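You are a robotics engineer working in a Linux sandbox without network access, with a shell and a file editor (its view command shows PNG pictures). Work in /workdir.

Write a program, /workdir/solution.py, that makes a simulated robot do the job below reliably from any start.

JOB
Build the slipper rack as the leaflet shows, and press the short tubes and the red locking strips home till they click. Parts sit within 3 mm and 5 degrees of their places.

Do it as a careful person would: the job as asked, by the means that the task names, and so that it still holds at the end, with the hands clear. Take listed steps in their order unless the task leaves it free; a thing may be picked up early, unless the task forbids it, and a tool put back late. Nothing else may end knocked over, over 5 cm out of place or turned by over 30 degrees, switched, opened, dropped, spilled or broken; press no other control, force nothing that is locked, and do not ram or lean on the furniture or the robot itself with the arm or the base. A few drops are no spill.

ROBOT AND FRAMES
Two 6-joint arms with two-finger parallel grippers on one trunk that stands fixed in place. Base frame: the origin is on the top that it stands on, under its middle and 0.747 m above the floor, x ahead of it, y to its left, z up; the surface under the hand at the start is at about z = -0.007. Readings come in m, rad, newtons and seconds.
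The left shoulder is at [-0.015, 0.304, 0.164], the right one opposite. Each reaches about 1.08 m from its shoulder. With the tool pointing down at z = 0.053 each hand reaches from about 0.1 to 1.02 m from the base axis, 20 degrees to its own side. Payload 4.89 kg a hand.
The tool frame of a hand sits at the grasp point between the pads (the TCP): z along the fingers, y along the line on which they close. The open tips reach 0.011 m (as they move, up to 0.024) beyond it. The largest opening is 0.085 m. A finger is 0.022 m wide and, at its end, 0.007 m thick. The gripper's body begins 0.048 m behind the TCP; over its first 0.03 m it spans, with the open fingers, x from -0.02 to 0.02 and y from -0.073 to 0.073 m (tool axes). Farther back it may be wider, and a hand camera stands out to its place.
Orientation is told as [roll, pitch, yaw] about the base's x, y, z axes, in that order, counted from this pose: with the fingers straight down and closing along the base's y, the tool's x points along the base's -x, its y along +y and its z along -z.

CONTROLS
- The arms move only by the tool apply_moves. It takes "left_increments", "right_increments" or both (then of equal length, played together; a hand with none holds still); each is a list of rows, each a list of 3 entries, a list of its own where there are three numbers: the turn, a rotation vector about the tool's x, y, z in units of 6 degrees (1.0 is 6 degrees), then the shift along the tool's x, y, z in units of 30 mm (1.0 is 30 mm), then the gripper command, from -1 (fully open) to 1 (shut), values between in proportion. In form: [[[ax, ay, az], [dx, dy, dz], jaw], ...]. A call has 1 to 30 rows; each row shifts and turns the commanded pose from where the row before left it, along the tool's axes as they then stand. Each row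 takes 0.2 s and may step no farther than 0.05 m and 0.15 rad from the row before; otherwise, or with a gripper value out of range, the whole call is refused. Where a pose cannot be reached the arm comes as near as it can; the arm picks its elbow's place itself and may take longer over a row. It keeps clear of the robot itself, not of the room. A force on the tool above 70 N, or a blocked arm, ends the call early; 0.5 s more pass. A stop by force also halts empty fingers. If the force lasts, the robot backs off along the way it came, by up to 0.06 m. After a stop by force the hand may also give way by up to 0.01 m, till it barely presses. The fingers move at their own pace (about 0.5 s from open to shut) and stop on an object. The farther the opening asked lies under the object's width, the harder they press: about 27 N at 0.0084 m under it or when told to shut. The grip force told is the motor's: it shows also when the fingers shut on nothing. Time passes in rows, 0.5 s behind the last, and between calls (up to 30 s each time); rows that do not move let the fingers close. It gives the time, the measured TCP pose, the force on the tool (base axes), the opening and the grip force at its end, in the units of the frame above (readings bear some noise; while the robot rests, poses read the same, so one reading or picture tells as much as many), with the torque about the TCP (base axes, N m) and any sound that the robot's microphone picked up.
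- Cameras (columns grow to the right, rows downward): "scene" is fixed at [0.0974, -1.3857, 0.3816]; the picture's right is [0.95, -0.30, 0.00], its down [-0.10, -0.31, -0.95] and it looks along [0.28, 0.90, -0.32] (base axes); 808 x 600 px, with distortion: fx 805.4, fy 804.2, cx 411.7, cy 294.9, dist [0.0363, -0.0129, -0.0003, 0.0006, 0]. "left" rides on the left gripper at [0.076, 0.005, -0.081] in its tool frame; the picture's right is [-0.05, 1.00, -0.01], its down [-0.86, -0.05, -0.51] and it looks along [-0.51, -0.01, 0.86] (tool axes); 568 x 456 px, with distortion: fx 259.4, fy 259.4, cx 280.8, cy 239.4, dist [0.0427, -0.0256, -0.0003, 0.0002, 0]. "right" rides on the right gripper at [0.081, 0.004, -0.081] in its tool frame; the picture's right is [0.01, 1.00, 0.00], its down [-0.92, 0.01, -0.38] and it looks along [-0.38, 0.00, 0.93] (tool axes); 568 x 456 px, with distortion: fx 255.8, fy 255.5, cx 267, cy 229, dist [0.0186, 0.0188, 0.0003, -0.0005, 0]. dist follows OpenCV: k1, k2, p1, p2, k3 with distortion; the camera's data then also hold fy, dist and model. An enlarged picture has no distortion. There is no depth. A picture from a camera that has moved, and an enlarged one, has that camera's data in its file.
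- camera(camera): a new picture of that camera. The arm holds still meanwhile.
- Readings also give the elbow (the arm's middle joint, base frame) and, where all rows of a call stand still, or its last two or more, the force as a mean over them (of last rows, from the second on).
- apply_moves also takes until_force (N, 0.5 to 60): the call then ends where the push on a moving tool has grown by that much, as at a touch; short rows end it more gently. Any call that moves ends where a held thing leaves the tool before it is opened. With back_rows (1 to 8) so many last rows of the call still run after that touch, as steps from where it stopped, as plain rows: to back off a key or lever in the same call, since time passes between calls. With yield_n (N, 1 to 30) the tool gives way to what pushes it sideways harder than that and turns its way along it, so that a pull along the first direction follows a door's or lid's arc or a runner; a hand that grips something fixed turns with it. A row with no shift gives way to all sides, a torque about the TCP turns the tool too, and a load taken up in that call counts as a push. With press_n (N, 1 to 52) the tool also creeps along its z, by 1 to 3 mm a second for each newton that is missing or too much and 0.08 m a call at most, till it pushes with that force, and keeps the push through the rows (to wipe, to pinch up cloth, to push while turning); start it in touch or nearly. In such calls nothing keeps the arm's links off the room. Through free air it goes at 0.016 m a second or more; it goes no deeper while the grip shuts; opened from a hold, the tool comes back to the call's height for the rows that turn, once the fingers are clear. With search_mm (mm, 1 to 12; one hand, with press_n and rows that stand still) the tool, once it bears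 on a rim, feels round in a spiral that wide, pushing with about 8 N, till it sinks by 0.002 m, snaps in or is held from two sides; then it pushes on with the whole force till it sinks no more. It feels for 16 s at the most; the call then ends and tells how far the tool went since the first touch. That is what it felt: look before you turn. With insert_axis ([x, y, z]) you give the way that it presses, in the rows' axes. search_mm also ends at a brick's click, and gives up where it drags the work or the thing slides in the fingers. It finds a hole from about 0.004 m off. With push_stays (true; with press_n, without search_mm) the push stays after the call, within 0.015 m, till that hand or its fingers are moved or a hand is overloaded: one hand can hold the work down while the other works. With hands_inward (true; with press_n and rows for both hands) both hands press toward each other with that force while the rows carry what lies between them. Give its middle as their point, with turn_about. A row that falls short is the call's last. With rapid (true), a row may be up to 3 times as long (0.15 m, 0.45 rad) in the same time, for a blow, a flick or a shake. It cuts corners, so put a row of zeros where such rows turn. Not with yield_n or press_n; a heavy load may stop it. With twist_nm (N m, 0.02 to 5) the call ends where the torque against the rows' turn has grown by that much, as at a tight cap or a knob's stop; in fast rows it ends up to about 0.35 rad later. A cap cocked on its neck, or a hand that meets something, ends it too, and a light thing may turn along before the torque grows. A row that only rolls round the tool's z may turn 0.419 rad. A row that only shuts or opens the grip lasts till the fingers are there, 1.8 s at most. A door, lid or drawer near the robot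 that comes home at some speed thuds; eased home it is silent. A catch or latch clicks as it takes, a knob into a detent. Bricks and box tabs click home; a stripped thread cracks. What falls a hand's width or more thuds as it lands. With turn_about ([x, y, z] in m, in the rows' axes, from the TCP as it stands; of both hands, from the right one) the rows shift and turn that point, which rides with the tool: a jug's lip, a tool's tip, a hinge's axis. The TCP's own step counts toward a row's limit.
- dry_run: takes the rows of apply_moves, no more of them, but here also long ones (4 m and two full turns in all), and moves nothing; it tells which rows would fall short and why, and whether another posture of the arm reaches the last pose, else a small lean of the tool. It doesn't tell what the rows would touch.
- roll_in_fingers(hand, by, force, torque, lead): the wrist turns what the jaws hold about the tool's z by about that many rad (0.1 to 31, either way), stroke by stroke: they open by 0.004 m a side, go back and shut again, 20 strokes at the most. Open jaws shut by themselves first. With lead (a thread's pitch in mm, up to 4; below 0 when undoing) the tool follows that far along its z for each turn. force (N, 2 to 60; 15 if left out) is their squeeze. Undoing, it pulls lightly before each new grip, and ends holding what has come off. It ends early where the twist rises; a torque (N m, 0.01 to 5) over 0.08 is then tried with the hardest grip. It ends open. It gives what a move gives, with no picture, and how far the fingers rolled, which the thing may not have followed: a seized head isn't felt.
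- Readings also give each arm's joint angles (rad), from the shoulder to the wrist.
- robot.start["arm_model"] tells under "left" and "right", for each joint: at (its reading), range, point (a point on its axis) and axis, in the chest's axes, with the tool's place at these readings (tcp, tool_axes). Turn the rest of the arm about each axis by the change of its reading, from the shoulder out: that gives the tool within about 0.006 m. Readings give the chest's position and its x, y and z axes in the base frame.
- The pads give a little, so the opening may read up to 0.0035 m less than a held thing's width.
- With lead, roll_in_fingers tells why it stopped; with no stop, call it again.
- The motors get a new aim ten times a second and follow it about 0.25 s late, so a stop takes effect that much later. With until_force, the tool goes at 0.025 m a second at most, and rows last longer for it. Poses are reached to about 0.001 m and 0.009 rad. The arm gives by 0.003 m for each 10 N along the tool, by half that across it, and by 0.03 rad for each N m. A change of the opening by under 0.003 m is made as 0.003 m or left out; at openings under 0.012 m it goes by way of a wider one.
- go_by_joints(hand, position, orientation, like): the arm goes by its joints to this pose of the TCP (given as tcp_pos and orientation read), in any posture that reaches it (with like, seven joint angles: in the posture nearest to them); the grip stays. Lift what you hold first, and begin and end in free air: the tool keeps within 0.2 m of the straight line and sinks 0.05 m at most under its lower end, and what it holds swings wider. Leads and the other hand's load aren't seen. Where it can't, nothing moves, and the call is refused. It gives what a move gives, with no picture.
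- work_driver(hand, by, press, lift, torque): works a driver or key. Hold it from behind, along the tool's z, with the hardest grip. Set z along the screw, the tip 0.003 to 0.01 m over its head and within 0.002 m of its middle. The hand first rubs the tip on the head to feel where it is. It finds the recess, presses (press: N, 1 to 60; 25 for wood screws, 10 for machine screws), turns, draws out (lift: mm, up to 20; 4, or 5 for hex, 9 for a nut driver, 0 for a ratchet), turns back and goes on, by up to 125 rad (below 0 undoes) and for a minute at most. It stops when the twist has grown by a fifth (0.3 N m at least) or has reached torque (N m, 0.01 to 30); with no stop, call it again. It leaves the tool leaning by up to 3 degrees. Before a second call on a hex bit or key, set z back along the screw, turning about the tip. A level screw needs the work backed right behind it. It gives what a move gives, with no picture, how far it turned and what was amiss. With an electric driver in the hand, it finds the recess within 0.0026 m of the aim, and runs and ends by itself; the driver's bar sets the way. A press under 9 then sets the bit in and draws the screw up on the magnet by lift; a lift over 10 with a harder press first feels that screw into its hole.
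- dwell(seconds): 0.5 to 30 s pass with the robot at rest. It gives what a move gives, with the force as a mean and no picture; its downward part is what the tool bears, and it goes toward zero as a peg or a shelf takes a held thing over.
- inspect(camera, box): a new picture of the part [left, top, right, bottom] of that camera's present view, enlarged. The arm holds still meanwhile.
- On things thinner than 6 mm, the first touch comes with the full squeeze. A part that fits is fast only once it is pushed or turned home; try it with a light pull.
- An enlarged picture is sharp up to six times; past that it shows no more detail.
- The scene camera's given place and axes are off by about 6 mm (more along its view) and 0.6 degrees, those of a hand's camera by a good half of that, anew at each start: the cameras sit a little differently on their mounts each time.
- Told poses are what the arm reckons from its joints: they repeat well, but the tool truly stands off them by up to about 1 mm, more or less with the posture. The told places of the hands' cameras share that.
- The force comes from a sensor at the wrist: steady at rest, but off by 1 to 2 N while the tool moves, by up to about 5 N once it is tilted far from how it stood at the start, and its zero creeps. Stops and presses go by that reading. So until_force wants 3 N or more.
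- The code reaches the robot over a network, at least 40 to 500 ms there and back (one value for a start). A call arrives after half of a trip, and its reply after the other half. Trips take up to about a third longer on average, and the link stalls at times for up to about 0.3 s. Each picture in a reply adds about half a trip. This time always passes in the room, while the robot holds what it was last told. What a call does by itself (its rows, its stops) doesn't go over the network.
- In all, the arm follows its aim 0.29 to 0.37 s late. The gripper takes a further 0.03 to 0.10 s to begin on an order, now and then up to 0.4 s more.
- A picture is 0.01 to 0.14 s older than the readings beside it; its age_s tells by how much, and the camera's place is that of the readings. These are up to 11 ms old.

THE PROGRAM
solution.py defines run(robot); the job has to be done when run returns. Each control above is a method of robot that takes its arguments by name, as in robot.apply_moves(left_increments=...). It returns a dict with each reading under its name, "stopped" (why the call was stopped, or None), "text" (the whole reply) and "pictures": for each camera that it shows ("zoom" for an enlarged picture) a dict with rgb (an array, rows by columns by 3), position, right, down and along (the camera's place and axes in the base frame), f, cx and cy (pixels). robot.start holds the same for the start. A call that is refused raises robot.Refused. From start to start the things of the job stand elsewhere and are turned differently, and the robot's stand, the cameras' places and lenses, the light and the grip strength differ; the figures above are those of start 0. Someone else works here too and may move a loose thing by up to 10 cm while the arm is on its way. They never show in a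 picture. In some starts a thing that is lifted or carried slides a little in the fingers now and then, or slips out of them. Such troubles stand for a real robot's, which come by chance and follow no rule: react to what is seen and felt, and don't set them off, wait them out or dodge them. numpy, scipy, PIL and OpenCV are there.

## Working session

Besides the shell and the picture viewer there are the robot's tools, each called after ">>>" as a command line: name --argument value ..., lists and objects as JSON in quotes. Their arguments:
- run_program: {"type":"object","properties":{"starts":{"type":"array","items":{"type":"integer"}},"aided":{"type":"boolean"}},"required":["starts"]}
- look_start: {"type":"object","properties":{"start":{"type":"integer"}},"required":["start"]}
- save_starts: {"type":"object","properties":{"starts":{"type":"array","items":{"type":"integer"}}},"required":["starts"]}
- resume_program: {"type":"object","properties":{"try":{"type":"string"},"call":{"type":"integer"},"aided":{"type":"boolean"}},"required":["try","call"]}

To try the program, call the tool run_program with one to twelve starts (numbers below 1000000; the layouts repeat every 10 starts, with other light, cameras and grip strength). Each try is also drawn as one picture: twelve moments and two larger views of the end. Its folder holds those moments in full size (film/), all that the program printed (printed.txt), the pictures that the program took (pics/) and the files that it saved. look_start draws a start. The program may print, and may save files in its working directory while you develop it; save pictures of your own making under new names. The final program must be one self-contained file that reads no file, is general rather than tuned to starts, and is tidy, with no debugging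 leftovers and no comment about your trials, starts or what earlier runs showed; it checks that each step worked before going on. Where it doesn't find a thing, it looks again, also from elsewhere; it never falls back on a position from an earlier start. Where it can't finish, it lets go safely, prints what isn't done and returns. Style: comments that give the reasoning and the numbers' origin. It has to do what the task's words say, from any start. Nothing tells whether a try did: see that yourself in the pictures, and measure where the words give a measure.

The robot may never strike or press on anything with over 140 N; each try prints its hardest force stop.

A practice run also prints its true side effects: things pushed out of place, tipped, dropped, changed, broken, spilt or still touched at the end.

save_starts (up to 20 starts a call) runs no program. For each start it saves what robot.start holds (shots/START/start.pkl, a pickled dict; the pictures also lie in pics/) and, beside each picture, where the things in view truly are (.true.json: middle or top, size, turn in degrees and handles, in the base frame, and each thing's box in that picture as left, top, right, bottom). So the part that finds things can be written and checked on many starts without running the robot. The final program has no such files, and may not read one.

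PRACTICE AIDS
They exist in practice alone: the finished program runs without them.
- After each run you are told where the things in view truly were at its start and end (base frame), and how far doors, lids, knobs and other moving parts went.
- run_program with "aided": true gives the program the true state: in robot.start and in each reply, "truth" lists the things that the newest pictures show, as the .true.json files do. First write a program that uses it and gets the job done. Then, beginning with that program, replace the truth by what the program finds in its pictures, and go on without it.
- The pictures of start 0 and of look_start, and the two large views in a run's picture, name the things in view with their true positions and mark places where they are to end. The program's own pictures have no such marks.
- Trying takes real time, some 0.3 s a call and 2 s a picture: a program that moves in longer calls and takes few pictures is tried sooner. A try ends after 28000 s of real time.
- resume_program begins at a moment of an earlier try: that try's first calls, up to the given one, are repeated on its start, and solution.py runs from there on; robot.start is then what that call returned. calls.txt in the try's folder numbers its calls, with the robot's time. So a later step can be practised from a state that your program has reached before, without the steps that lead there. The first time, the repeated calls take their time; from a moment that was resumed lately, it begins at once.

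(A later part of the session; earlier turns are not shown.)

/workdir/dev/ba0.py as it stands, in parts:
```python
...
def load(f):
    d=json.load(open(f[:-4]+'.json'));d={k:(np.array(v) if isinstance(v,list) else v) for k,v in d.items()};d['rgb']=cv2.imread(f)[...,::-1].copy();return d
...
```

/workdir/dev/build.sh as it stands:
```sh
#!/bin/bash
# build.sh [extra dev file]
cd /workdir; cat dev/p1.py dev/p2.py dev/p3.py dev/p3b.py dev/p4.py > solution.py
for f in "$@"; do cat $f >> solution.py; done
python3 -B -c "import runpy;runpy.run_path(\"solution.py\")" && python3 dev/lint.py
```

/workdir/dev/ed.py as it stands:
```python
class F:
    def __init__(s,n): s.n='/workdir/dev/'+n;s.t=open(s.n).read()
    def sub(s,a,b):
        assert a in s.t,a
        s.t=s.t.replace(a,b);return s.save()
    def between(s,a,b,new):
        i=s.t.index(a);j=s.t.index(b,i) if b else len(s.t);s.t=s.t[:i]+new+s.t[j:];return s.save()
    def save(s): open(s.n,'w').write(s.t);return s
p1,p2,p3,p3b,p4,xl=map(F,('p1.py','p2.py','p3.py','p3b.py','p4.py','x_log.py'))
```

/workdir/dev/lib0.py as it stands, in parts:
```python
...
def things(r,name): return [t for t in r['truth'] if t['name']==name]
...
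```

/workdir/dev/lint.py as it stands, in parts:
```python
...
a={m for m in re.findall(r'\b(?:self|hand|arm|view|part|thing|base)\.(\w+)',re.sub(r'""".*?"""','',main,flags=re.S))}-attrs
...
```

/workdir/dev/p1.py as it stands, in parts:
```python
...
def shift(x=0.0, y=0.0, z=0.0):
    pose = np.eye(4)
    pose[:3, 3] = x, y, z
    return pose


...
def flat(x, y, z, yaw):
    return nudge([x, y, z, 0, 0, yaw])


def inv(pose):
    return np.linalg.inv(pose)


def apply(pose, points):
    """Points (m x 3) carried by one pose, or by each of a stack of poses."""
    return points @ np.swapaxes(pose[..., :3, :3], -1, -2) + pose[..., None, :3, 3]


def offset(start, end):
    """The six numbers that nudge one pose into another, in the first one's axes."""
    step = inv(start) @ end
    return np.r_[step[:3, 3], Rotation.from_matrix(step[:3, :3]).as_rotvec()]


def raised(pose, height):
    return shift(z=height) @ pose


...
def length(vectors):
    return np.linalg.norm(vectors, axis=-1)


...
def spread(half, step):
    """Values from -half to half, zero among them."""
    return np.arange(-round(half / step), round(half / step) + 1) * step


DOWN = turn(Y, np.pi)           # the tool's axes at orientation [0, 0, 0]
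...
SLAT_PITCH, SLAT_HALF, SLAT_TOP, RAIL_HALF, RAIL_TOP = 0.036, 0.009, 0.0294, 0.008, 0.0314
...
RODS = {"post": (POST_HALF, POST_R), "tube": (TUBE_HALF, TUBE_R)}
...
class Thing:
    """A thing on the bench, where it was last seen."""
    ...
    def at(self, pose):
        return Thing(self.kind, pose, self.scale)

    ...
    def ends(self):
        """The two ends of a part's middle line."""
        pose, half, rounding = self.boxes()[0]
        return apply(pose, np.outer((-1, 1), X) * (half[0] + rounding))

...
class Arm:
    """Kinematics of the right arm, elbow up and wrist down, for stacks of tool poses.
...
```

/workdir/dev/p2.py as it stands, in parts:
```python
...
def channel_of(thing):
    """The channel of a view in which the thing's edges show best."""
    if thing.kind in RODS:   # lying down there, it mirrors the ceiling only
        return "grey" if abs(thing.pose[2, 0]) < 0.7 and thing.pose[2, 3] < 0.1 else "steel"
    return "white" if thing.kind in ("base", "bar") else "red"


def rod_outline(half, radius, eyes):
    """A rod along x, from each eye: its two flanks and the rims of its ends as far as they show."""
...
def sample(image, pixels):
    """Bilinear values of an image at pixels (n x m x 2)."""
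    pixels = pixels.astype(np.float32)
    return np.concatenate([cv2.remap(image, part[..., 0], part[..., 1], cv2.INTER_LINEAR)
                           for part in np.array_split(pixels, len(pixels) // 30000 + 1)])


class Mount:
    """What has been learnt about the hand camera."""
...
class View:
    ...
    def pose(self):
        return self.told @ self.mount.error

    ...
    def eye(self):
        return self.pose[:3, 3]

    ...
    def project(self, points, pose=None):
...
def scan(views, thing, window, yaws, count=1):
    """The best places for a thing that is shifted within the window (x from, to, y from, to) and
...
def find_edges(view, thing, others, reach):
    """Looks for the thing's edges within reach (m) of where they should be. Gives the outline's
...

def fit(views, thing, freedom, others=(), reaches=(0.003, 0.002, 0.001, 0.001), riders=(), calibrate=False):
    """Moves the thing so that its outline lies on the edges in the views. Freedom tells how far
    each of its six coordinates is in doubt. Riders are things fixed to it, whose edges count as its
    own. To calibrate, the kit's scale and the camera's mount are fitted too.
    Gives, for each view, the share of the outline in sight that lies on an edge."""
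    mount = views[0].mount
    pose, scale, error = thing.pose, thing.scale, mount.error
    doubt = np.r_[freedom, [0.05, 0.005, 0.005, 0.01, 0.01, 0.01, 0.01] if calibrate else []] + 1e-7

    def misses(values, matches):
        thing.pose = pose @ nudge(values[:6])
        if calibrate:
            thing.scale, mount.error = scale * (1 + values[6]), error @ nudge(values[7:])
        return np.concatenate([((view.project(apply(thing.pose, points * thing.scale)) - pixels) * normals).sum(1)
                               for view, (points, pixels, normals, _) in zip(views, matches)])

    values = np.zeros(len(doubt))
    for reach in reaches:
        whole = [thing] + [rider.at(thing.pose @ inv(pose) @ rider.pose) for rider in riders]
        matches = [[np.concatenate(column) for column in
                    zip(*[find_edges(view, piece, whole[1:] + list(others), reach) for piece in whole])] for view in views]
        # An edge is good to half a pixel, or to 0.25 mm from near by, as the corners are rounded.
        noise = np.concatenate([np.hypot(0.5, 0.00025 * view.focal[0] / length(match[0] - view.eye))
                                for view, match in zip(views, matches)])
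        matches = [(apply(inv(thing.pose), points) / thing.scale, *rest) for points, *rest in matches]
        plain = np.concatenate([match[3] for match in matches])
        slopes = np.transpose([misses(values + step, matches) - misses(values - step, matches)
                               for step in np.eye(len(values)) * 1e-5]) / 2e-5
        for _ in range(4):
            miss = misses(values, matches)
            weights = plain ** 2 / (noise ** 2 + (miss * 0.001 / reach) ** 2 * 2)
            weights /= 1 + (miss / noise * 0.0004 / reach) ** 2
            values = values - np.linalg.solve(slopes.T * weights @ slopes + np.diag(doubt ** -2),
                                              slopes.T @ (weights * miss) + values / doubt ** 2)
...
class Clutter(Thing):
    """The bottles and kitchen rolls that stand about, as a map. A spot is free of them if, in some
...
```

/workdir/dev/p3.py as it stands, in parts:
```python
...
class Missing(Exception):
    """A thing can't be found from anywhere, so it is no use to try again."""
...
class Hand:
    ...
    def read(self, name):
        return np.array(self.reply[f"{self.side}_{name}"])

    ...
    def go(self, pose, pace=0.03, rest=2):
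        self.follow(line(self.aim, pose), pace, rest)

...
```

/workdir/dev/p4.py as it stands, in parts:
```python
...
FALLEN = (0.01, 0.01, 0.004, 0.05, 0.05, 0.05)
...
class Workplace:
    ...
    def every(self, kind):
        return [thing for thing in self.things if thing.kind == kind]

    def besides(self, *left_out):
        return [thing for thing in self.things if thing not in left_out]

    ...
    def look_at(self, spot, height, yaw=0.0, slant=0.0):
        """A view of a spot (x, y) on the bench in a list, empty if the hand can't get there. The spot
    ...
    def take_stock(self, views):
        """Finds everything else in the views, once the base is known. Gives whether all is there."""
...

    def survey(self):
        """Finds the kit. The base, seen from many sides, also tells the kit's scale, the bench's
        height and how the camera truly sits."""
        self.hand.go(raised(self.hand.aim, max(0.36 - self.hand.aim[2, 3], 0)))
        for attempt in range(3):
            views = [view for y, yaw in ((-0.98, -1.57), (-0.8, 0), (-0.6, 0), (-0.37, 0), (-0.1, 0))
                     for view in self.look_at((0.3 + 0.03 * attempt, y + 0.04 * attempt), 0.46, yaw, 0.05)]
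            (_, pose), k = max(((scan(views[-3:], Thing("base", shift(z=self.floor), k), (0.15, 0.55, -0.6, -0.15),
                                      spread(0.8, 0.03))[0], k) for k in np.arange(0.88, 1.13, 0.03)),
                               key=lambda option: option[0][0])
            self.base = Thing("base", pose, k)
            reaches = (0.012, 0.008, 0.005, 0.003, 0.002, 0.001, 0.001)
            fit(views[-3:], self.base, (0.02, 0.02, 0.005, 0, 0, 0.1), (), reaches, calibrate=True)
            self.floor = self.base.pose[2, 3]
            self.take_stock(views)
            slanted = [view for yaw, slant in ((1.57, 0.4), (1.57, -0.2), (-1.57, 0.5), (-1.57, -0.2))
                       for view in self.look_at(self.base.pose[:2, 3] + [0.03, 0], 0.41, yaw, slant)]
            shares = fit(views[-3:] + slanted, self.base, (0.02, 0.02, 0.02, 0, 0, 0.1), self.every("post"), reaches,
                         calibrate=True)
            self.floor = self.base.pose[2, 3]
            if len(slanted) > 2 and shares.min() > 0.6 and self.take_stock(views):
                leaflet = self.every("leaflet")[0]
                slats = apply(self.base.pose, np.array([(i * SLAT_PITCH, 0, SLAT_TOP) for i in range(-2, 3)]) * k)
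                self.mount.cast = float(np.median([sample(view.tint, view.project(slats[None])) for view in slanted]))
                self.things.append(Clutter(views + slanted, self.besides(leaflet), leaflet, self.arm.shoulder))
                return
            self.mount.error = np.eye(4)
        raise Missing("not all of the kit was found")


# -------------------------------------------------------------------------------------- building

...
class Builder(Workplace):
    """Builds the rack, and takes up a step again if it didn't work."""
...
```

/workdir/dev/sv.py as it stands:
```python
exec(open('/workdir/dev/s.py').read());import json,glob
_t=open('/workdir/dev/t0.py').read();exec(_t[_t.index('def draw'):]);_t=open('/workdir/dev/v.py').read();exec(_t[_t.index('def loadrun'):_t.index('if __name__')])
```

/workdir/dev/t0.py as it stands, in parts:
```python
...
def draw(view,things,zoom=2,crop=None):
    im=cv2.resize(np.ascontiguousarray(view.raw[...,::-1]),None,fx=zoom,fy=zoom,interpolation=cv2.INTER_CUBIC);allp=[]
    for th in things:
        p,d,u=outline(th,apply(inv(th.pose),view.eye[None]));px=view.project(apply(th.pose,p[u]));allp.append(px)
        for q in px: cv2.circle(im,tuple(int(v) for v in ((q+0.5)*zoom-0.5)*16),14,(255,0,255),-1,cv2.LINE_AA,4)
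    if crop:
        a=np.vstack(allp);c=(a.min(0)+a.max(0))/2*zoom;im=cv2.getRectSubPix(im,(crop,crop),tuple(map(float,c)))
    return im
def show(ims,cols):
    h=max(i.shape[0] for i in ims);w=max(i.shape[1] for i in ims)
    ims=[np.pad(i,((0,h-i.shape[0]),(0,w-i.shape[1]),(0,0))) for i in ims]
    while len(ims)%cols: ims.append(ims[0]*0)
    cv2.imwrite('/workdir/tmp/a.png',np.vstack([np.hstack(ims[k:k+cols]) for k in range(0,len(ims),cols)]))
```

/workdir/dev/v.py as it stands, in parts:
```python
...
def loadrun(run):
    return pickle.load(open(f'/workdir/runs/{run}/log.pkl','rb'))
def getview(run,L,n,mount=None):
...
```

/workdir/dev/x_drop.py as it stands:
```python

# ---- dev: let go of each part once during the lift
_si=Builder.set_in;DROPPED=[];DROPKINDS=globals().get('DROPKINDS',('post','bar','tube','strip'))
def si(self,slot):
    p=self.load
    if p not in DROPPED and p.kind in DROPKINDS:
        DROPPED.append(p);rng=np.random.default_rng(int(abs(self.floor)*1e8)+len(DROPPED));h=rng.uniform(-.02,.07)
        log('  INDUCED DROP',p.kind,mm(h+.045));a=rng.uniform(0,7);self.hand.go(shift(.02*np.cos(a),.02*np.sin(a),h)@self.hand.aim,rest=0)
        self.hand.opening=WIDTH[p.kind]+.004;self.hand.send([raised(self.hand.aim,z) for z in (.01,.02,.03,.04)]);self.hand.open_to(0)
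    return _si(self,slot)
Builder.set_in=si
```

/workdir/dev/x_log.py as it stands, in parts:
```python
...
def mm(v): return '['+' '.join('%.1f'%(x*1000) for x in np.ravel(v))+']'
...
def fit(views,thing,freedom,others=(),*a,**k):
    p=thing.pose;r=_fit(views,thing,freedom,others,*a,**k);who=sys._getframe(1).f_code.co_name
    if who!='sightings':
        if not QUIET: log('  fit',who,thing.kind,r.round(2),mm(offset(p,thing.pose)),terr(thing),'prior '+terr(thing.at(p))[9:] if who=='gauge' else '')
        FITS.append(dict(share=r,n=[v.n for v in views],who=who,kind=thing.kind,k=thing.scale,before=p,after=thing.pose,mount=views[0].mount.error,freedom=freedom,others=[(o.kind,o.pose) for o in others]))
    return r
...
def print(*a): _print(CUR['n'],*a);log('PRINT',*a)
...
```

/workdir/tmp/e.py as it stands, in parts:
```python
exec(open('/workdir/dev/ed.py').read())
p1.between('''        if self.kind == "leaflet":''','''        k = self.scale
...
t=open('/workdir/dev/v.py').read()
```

View /workdir/tmp/a.png

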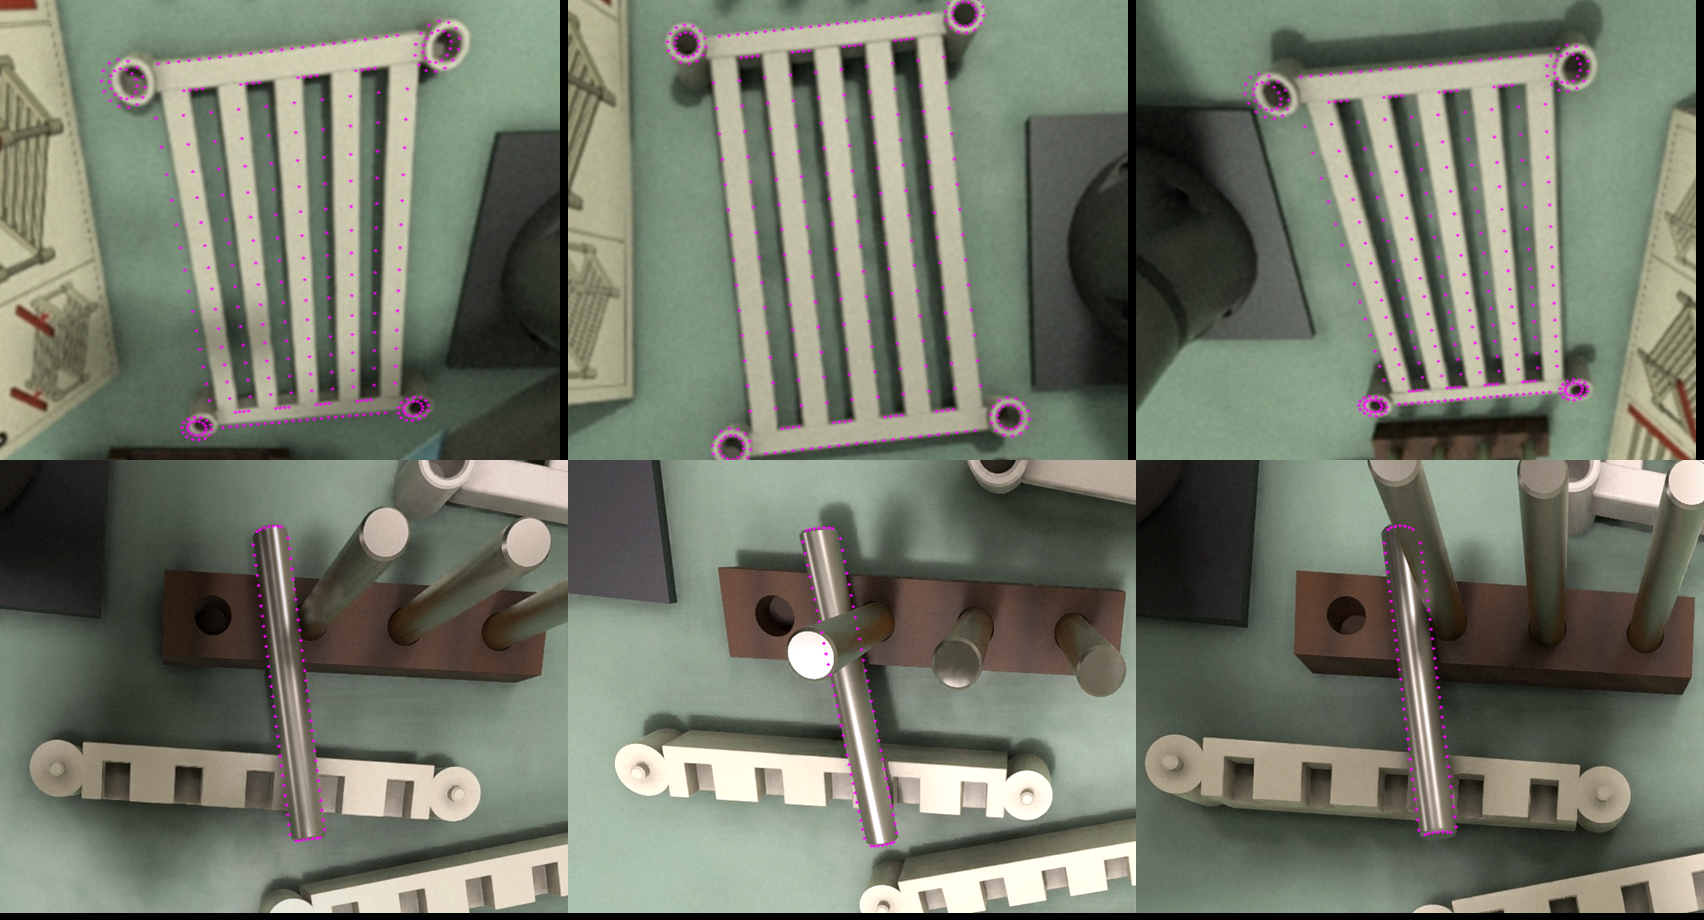

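```bash
cd /workdir; python3 - <<'E'
exec(open('dev/sv.py').read())
for run,ns,kind in (('021_start41',(76,80,84),'post'),('020_start42',(588,592,596),'tube'),('020_start42',(419,423,427),'tube')):
    L=loadrun(run);V=[getview(run,L,n) for n in ns];f=[f for f in L['fits'] if ns[0] in f['n']][0];t=Thing(kind,f['after'],f['k'])
    print(fit(V,t,FALLEN,(),(.008,.005,.003,.002,.002)),V[0].mount.cast)
    for v in V:
        w,p,n,pl=find_edges(v,t,(),.003);d=((p-v.project(w))*n).sum(1)*length(w-v.eye)/v.focal[0]*1000
        print(np.quantile(d[:30],[.25,.5,.75]),np.quantile(d[37:67],[.25,.5,.75]),np.quantile(pl,[.1,.25,.5]),np.quantile(sample(v.tint,v.project(np.linspace(*t.ends(),30)[None])),[.1,.5,.9]),np.median(v.tint).round(2))
E
```

```text
[0.432 0.392 0.405] 0.06410686671733856
[1.76  2.116 2.429] [-0.184  0.083  0.589] [0.325 0.756 0.8  ] [0.063 0.071 0.083] -0.08
[-0.65  -0.237  0.692] [0.544 1.676 2.186] [0.295 0.64  0.774] [0.004 0.044 0.079] -0.08
[0.277 0.79  1.167] [-0.977  0.117  1.015] [0.403 0.551 0.781] [0.048 0.074 0.085] -0.07
[0.541 0.5   0.473] 0.035
[0.249 0.729 1.281] [0.374 0.935 1.377] [0.721 0.776 0.813] [0.023 0.033 0.039] -0.1
[1.696 2.426 2.831] [-0.452 -0.233  0.352] [0.704 0.776 0.816] [0.011 0.022 0.028] -0.1
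[1.448 2.229 2.467] [0.186 0.439 0.935] [0.746 0.796 0.816] [0.02  0.024 0.031] -0.07
[0.608 0.554 0.716] 0.035
[0.479 1.001 1.823] [-0.866 -0.529 -0.299] [0.711 0.765 0.817] [0.011 0.053 0.066] 0.02
[0.029 0.325 0.666] [0.33  1.013 1.221] [0.743 0.784 0.817] [0.024 0.032 0.04 ] 0.01
[-0.196  0.042  0.934] [0.148 0.599 1.085] [0.76  0.79  0.818] [0.025 0.036 0.07 ] 0.01
```

```bash
cd /workdir; python3 - <<'E'
exec(open('dev/ed.py').read())
p2.sub('''    if thing.kind in RODS:
        return rod_outline(*np.multiply(RODS[thing.kind], k), eyes)''','''    if thing.kind in RODS:   # the outermost millimetre of a lying one mirrors the bench
        half, radius = np.multiply(RODS[thing.kind], k)
        return rod_outline(half, radius - 0.0009 * (channel_of(thing) == "grey"), eyes)''')
p2.sub('''reaches=(0.003, 0.002, 0.001, 0.001), riders=(), calibrate=False):''','''reaches=(0.003, 0.002, 0.001, 0.001), riders=(), seen_at=None):''')
p2.sub('''own. To calibrate, the kit's scale and the camera's mount are fitted too.
''','''own. With seen_at, the pose in which each view by itself shows the thing, the kit's scale and the
    camera's mount are fitted too, so that the views come to agree.
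''')
p2.sub('''    mount = views[0].mount
''','''    mount, calibrate = views[0].mount, seen_at is not None
''')
p2.between('''    for reach in reaches:
        whole''','''        plain = np.concatenate''','''    # An edge is good to half a pixel, or from near by to 0.25 mm, as the corners are rounded.
    fuzz = 0.0008 if channel_of(thing) == "grey" else 0.00025
    for reach in reaches:
        matches, noise = [], []
        for view, start in zip(views, seen_at or [thing.pose] * len(views)):
            whole = [thing.at(start)] + [rider.at(start @ inv(pose) @ rider.pose) for rider in riders]
            points, *rest = map(np.concatenate, zip(*[find_edges(view, piece, whole[1:] + list(others), reach)
                                                      for piece in whole]))
            matches.append((apply(inv(start), points) / thing.scale, *rest))
            noise = np.r_[noise, np.hypot(0.5, fuzz * view.focal[0] / length(points - view.eye))]
        seen_at = None
''')
p4.between('''    def survey(self):''','''# ------------------------------------------------------------------------------''','''    def calibrate(self, views, height_doubt):
        """Fits the base, the kit's scale, the bench's height and the camera's mount to views of the
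        base. Gives whether they all agree."""
        base, (x, y) = self.base, self.base.pose[:2, 3]
        window = (x - 0.05, x + 0.05, y - 0.05, y + 0.05)   # at first they differ by up to a slat's width
        for _ in range(2):
            seen_at = [scan([view], base, window, spread(0.08, 0.02))[0][1] for view in views]
            shares = fit(views, base, (0.02, 0.02, height_doubt, 0, 0, 0.1), self.every("post"),
                         (0.008, 0.008, 0.005, 0.003, 0.002, 0.001, 0.001), seen_at=seen_at)
            if shares.min() > 0.6:
                break
        self.floor = base.pose[2, 3]
        return shares.min() > 0.6

    def survey(self):
        """Finds the kit, and learns the camera's errors from views of the base from many sides."""
        self.hand.go(raised(self.hand.aim, max(0.36 - self.hand.aim[2, 3], 0)))
        for attempt in range(3):
            views = [view for y, yaw in ((-0.98, -1.57), (-0.8, 0), (-0.6, 0), (-0.37, 0), (-0.1, 0))
                     for view in self.look_at((0.3 + 0.03 * attempt, y + 0.04 * attempt), 0.46, yaw, 0.05)]
            (_, pose), k = max(((scan(views[-2:-1], Thing("base", shift(z=self.floor), k), (0.15, 0.55, -0.6, -0.15),
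                                      spread(0.8, 0.03))[0], k) for k in np.arange(0.88, 1.13, 0.03)),
                               key=lambda option: option[0][0])
            self.base = base = Thing("base", pose, k)
            self.calibrate(views[-3:], 0.005)
            self.take_stock(views)
            slanted = [view for yaw, slant in ((1.57, 0.4), (1.57, -0.2), (-1.57, 0.5), (-1.57, -0.2))
                       for view in self.look_at(base.pose[:2, 3] + [0.03, 0], 0.41, yaw, slant)]
            if len(slanted) > 2 and self.calibrate(views[-3:] + slanted, 0.02) and self.take_stock(views):
                slats = apply(base.pose, np.array([[(i * SLAT_PITCH, 0, SLAT_TOP) for i in range(-2, 3)]]) * base.scale)
                self.mount.cast = float(np.median([sample(view.tint, view.project(slats)) for view in slanted]))
                leaflet = self.every("leaflet")[0]
                self.things.append(Clutter(views + slanted, self.besides(leaflet), leaflet, self.arm.shoulder))
                return
            self.mount.error = np.eye(4)
        raise Missing("not all of the kit was found")


''')
E
dev/build.sh dev/x_log.py dev/x_drop.py; cat > dev/t8.py <<'E'
# t8.py runs.. : survey offline, compared with the truth printed in the run's first state
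exec(open('/workdir/dev/sv.py').read())
def one(run):
    L=loadrun(run);L['fits']=[dict(mount=np.eye(4))];V=[getview(run,L,n) for n in list(L['pics'])[:9]];t0=time.time()
    B=Builder.__new__(Builder);B.mount=Mount();B.things=[];B.floor=-.007;B.load=None
    for v in V: v.mount=B.mount
    class H: aim=np.eye(4);go=lambda *a:0
    B.hand=H();B.arm=Arm.__new__(Arm);B.arm.shoulder=np.array([.06,-.42,.164]);it=iter(V);B.look_at=lambda *a:[next(it)]
    S=[];global fit;f0=fit
    def fit(*a,**k):
        r=f0(*a,**k);S.append((a[1].kind,r));return r
    try: B.survey();ok=True
    except StopIteration: ok=False
    fit=f0
    n=int(run.split('start')[1])%10 or 10;T=pickle.load(open(f'tmp/lay{n}.pkl','rb'))
    TN={'bar':'side bar','strip':'locking strip','holder':'tube holder','rest':'tube rest','leaflet':'leaflet','base':'slipper rack base'}
    e=[min(length((t.pose@shift(.0965*(t.kind=='leaflet')))[:2,3]-q['centre'][:2]) for q in T if q['name']==TN[t.kind]) for t in B.things if t.kind in TN]
    print(run,ok,[r for k,r in S if k=='base'][-1].round(2),mm(e),'k%.4f'%B.base.scale,mm(B.floor),mm(offset(np.eye(4),B.mount.error)),'%.0fs'%(time.time()-t0),flush=True)
from multiprocessing import Pool
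Pool(2).map(one,sys.argv[1:],1)
E
export OMP_NUM_THREADS=1 OPENBLAS_NUM_THREADS=1; python3 dev/t8.py 021_start44 021_start41 $(cd runs; ls -d 019* 016* 015_start26 014_start25)
```

```text
NO ATTR {'CELL', 'TOP', 'append'}
lines 1482 long [96, 150, 501, 826, 1109, 1153, 1331]
021_start44 False [0.72 1.   1.   0.21 0.99 0.35 0.85] [3.2 4.0 6.8 1.8 2.5 5.9 3.1 12.2] k0.9753 [-6.9] [0.0 0.0 0.0 0.0 0.0 0.0] 14s
021_start41 True [1. 1. 1. 1. 1. 1. 1.] [0.2 0.5 1.4 0.3 0.4 0.6 0.7 1.8] k0.9981 [-8.7] [-0.6 -2.6 2.7 2.5 5.9 7.3] 24s
014_start25 True [1.   1.   1.   1.   1.   0.9  0.99] [0.8 1.5 0.9 1.2 0.8 0.9 1.5 1.7] k0.9390 [-9.6] [-0.7 -5.1 -2.6 5.4 1.9 -3.0] 22s
015_start26 True [0.99 1.   0.98 1.   0.97 0.99 0.96] [0.8 0.4 1.1 0.9 1.0 0.8 0.4 16.7] k0.9685 [-4.1] [-3.0 -1.2 -6.8 -1.2 -6.9 -2.9] 22s
016_start22 True [0.94 1.   1.   0.94 0.99 0.98 0.86] [1.2 1.0 1.6 1.3 0.9 1.5 1.3 2.0] k0.9999 [-6.2] [5.7 -1.3 -1.0 -2.9 5.4 0.5] 24s
016_start27 True [0.97 1.   1.   1.   1.   1.   1.  ] [0.6 0.7 1.2 0.7 0.6 1.1 1.0 17.1] k0.9287 [-5.5] [-2.4 2.1 -2.7 4.7 -6.9 -2.2] 23s
019_start30 True [1. 1. 1. 1. 1. 1. 1.] [0.2 1.1 1.3 0.5 0.6 1.6 1.4 17.2] k1.0787 [-6.4] [-1.2 -3.3 -1.8 3.5 3.0 -0.8] 24s
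019_start31 True [1. 1. 1. 1. 1. 1. 1.] [0.3 0.5 1.5 0.9 0.7 0.5 0.3 2.3] k0.9976 [-7.8] [-1.5 2.5 2.7 0.8 -6.6 1.6] 23s
019_start33 True [0.97 1.   1.   1.   1.   0.99 1.  ] [0.8 1.1 2.0 1.4 0.7 1.3 1.0 2.0] k0.9649 [-11.1] [1.7 3.2 -1.2 -0.8 -2.2 3.1] 23s
019_start34 True [1.   1.   1.   1.   1.   1.   0.92] [0.3 1.0 0.8 0.9 0.9 0.8 1.4 16.1] k0.9672 [-8.9] [-1.5 -0.4 -1.5 7.6 -2.1 -0.8] 22s
019_start35 True [0.99 1.   1.   1.   1.   1.   0.9 ] [0.4 0.7 0.5 0.5 0.7 0.5 0.4 0.6] k0.9382 [-7.9] [-1.5 1.4 -3.9 -1.7 2.5 -2.0] 22s
019_start38 True [0.9  1.   1.   0.91 1.   1.   0.84] [0.8 0.8 0.8 0.7 1.2 1.4 2.2 16.2] k1.0386 [-4.8] [-1.6 -0.9 6.5 -2.5 -2.5 5.3] 23s
019_start39 True [1. 1. 1. 1. 1. 1. 1.] [0.8 1.0 1.0 0.7 0.8 1.0 1.2 15.2] k0.9382 [-9.0] [-3.3 -1.8 4.5 4.9 -1.8 -3.9] 22s
019_start42 True [0.93 1.   1.   0.92 1.   1.   0.87] [0.6 0.2 0.4 0.7 0.3 1.0 1.1 16.7] k1.0011 [-6.1] [-0.2 1.8 -3.0 -2.0 -5.1 2.8] 23s
```

```bash
cd /workdir; python3 - <<'E'
exec(open('dev/sv.py').read())
run='021_start44';L=loadrun(run);N=list(L['pics']);V=[getview(run,L,n,np.eye(4)) for n in N[2:9]+N[14:18]]
b=Thing('base',flat(.293,-.43,-.008,np.radians(5)),.967)
for v in V:
    s,p=scan([v],b,(.24,.34,-.48,-.38),spread(.08,.02))[0];t=b.at(p);r=fit([v],t,(.02,.02,.02,.05,.05,.1),(),(.005,.003,.002,.001,.001))
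    print(v.n,'%.2f'%s,mm(offset(b.pose,p)),r,mm(offset(b.pose,t.pose)),'cam err',mm(offset(v.told,b.pose@inv(t.pose)@v.told)))
print(v.focal,v.centre,v.lens,json.load(open(sorted(glob.glob(f'runs/{run}/pics/*.json'))[5])))
E
```

```text
11 0.65 [-3.5 -5.7 0.0 0.0 0.0 -0.0] [1.] [-3.3 -5.1 -4.9 -13.3 9.2 8.3] cam err [-1.0 -1.7 -2.9 -8.1 11.9 11.0]
14 0.64 [0.5 -6.1 0.0 0.0 0.0 -0.0] [1.] [0.7 -6.6 -2.9 -11.7 3.9 9.0] cam err [1.2 -1.2 -3.9 -2.9 9.7 11.4]
17 0.38 [4.5 -6.4 0.0 0.0 0.0 -0.0] [1.] [5.7 -4.6 -2.1 -0.3 -1.0 9.1] cam err [4.2 -2.0 -2.7 0.8 -1.8 8.9]
20 0.64 [-1.2 -1.9 0.0 0.0 0.0 -0.0] [1.] [-2.3 -2.6 -4.0 -8.5 4.5 6.6] cam err [0.6 0.4 -2.8 -9.0 -6.6 3.4]
23 0.57 [4.6 -4.4 0.0 0.0 0.0 -0.0] [1.] [3.8 -4.1 -1.9 -9.4 -7.9 9.5] cam err [-0.2 -0.2 -2.3 -8.6 9.1 9.1]
27 0.60 [0.5 -6.1 0.0 0.0 0.0 -0.0] [1.] [0.7 -5.9 -1.7 -6.5 2.7 5.4] cam err [-0.7 -0.2 -4.4 6.6 -1.8 5.7]
30 0.60 [-5.3 -3.5 0.0 0.0 0.0 20.0] [0.919] [-5.1 -2.3 -4.7 -1.8 11.1 12.3] cam err [-0.6 -1.3 -4.8 2.7 11.2 12.0]
48 0.64 [-1.2 -1.9 0.0 0.0 0.0 -0.0] [1.] [-2.2 -2.4 -4.0 -8.6 2.2 6.0] cam err [-0.3 0.4 -2.7 -8.9 -4.3 4.2]
51 0.59 [2.6 -4.2 0.0 0.0 0.0 -0.0] [1.] [3.8 -3.9 -2.1 -8.3 -8.8 9.2] cam err [-0.5 0.2 -2.5 -7.5 9.8 8.8]
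55 0.60 [0.5 -6.1 0.0 0.0 0.0 -0.0] [1.] [0.6 -6.3 -1.7 -7.2 4.0 5.4] cam err [-1.2 -0.1 -4.6 7.4 -0.8 6.4]
58 0.59 [-5.3 -3.5 0.0 0.0 0.0 20.0] [0.901] [-5.1 -2.1 -4.7 -4.8 10.9 11.9] cam err [-0.4 0.0 -4.5 5.7 10.7 11.8]
[283.3 282.9] [275.9 231.7] [ 0.081 -0.031 -0.001 -0.     0.   ] {'position': [0.2778, -0.6005, 0.4535], 'right': [0.0069, 0.9999, 0.0153], 'down': [0.976, -0.0101, 0.2176], 'along': [0.2177, 0.0134, -0.9759], 'f': 283.3, 'cx': 276.4, 'cy': 232.2, 'fy': 282.9, 'dist': [0.0811, -0.0308, -0.0009, -0.0002, 0], 'model': 'radial', 'age_s': 0.033}
```

```bash
cd /workdir; python3 - <<'E'
exec(open('dev/sv.py').read())
run='021_start44';L=loadrun(run);N=list(L['pics']);V=[getview(run,L,n,np.eye(4)) for n in N[3:9]]
b=Thing('base',flat(.293,-.43,-.008,np.radians(5.4)),.967)
F=sorted(glob.glob(f'runs/{run}/pics/*.json'));print([(f[-14:],json.load(open(f)).get('age_s')) for f in F[:13]])
show([draw(v,[b],1) for v in V],3)
for v in V: print(v.n,mm(v.told[:3,3]),Rotation.from_matrix((v.tool@inv(DOWN))[:3,:3]).as_euler('xyz'))
E
sed -n 15,31p runs/021_start44/calls.txt | tr '\n' ';'
```

```text
[('/000_left.json', 0.027), ('000_right.json', 0.038), ('000_scene.json', 0.044), ('006_right.json', 0.028), ('010_right.json', 0.054), ('013_right.json', 0.033), ('017_right.json', 0.032), ('020_right.json', 0.03), ('024_right.json', 0.045), ('028_right.json', 0.054), ('033_right.json', 0.031), ('036_right.json', 0.053), ('040_right.json', 0.043)]
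14 [276.7 -370.6 452.5] [-0.001  0.237  0.004]
17 [277.2 -100.5 452.7] [0.003 0.234 0.001]
20 [326.3 -605.3 403.8] [ 0.002 -0.113  1.569]
23 [326.5 -349.4 403.3] [-0.001  0.486  1.566]
27 [325.2 -208.2 403.6] [ 0.002 -0.214 -1.563]
30 [326.2 -515.8 403.4] [-0.001  0.485 -1.571]
15 21.4 s dry_run;16 24.5 s apply_moves;17 24.5 s camera;18 39.0 s dry_run;19 43.2 s apply_moves;20 43.3 s camera;21 43.4 s dry_run;22 46.3 s apply_moves;23 46.4 s camera;24 46.5 s dry_run;25 53.2 s apply_moves;26 54.1 s apply_moves;27 54.2 s camera;28 54.3 s dry_run;29 57.4 s apply_moves;30 57.5 s camera;31 57.7 s dry_run;
```

View /workdir/tmp/a.png

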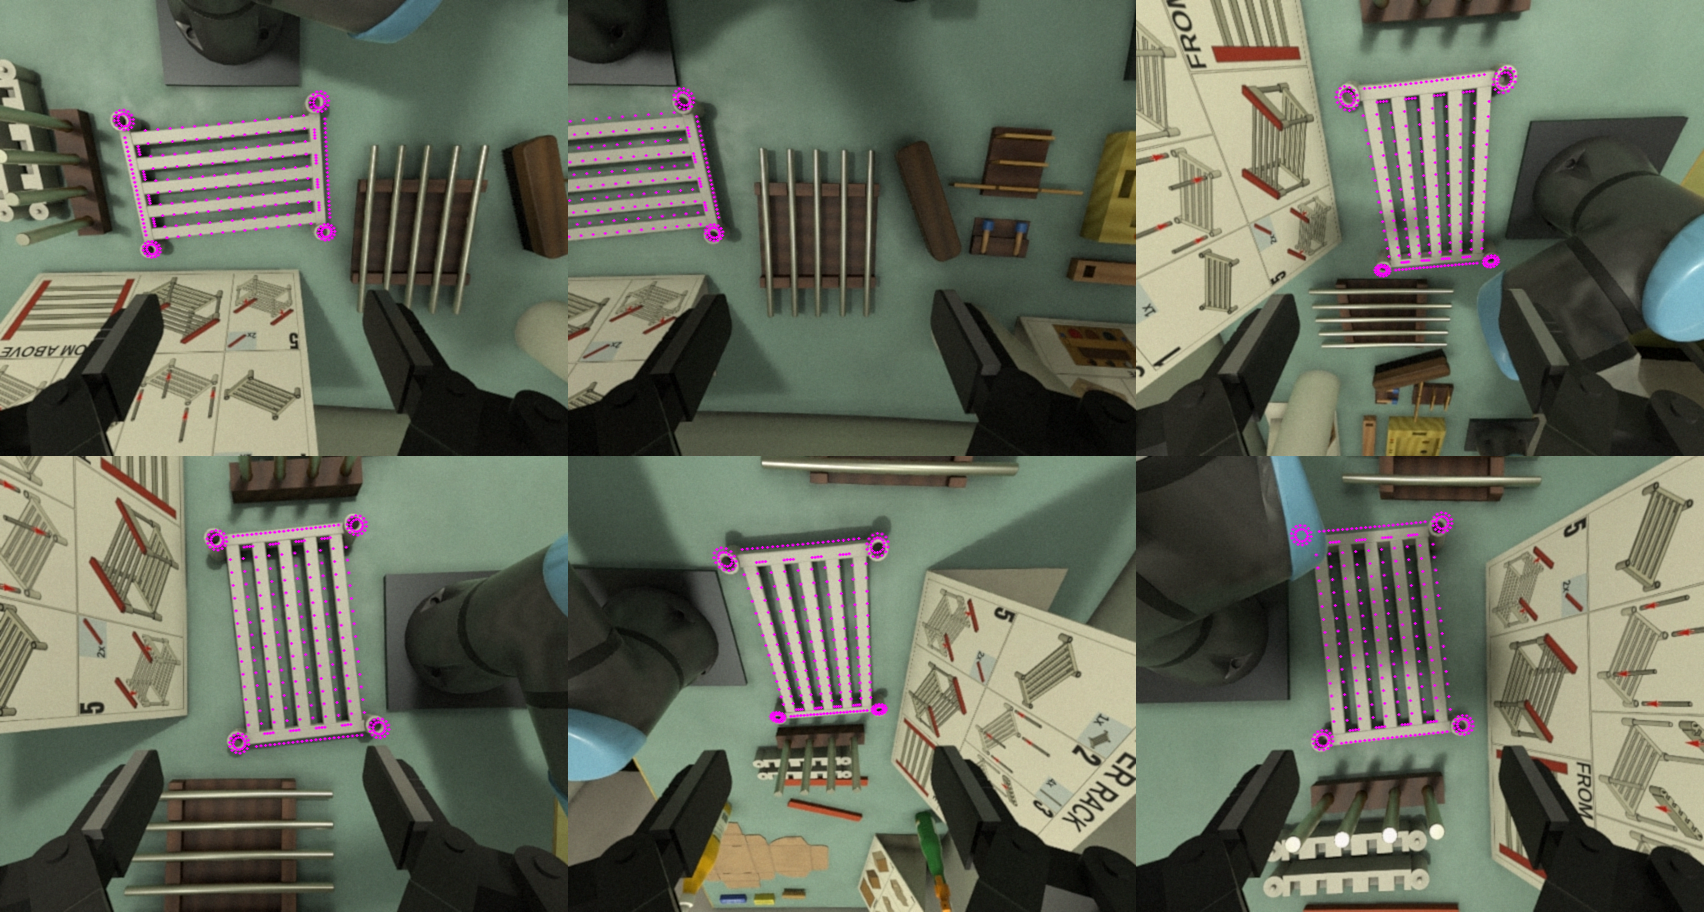

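```bash
cd /workdir; ls; cat dev/build.sh; wc -l dev/p*.py; cat dev/t8.py
```

```text
dev
pics
runs
shots
solution.py
start0
tmp
#!/bin/bash
# build.sh [extra dev file]
cd /workdir; cat dev/p1.py dev/p2.py dev/p3.py dev/p3b.py dev/p4.py > solution.py
for f in "$@"; do cat $f >> solution.py; done
python3 -B -c "import runpy;runpy.run_path(\"solution.py\")" && python3 dev/lint.py
  304 dev/p1.py
  423 dev/p2.py
  106 dev/p3.py
  112 dev/p3b.py
  535 dev/p4.py
 1480 total
# t8.py runs.. : survey offline, compared with the truth printed in the run's first state
exec(open('/workdir/dev/sv.py').read())
def one(run):
    L=loadrun(run);L['fits']=[dict(mount=np.eye(4))];V=[getview(run,L,n) for n in list(L['pics'])[:9]];t0=time.time()
    B=Builder.__new__(Builder);B.mount=Mount();B.things=[];B.floor=-.007;B.load=None
    for v in V: v.mount=B.mount
    class H: aim=np.eye(4);go=lambda *a:0
    B.hand=H();B.arm=Arm.__new__(Arm);B.arm.shoulder=np.array([.06,-.42,.164]);it=iter(V);B.look_at=lambda *a:[next(it)]
    S=[];global fit;f0=fit
    def fit(*a,**k):
        r=f0(*a,**k);S.append((a[1].kind,r));return r
    try: B.survey();ok=True
    except StopIteration: ok=False
    fit=f0
    n=int(run.split('start')[1])%10 or 10;T=pickle.load(open(f'tmp/lay{n}.pkl','rb'))
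    TN={'bar':'side bar','strip':'locking strip','holder':'tube holder','rest':'tube rest','leaflet':'leaflet','base':'slipper rack base'}
    e=[min(length((t.pose@shift(.0965*(t.kind=='leaflet')))[:2,3]-q['centre'][:2]) for q in T if q['name']==TN[t.kind]) for t in B.things if t.kind in TN]
    print(run,ok,[r for k,r in S if k=='base'][-1].round(2),mm(e),'k%.4f'%B.base.scale,mm(B.floor),mm(offset(np.eye(4),B.mount.error)),'%.0fs'%(time.time()-t0),flush=True)
from multiprocessing import Pool
Pool(2).map(one,sys.argv[1:],1)
```

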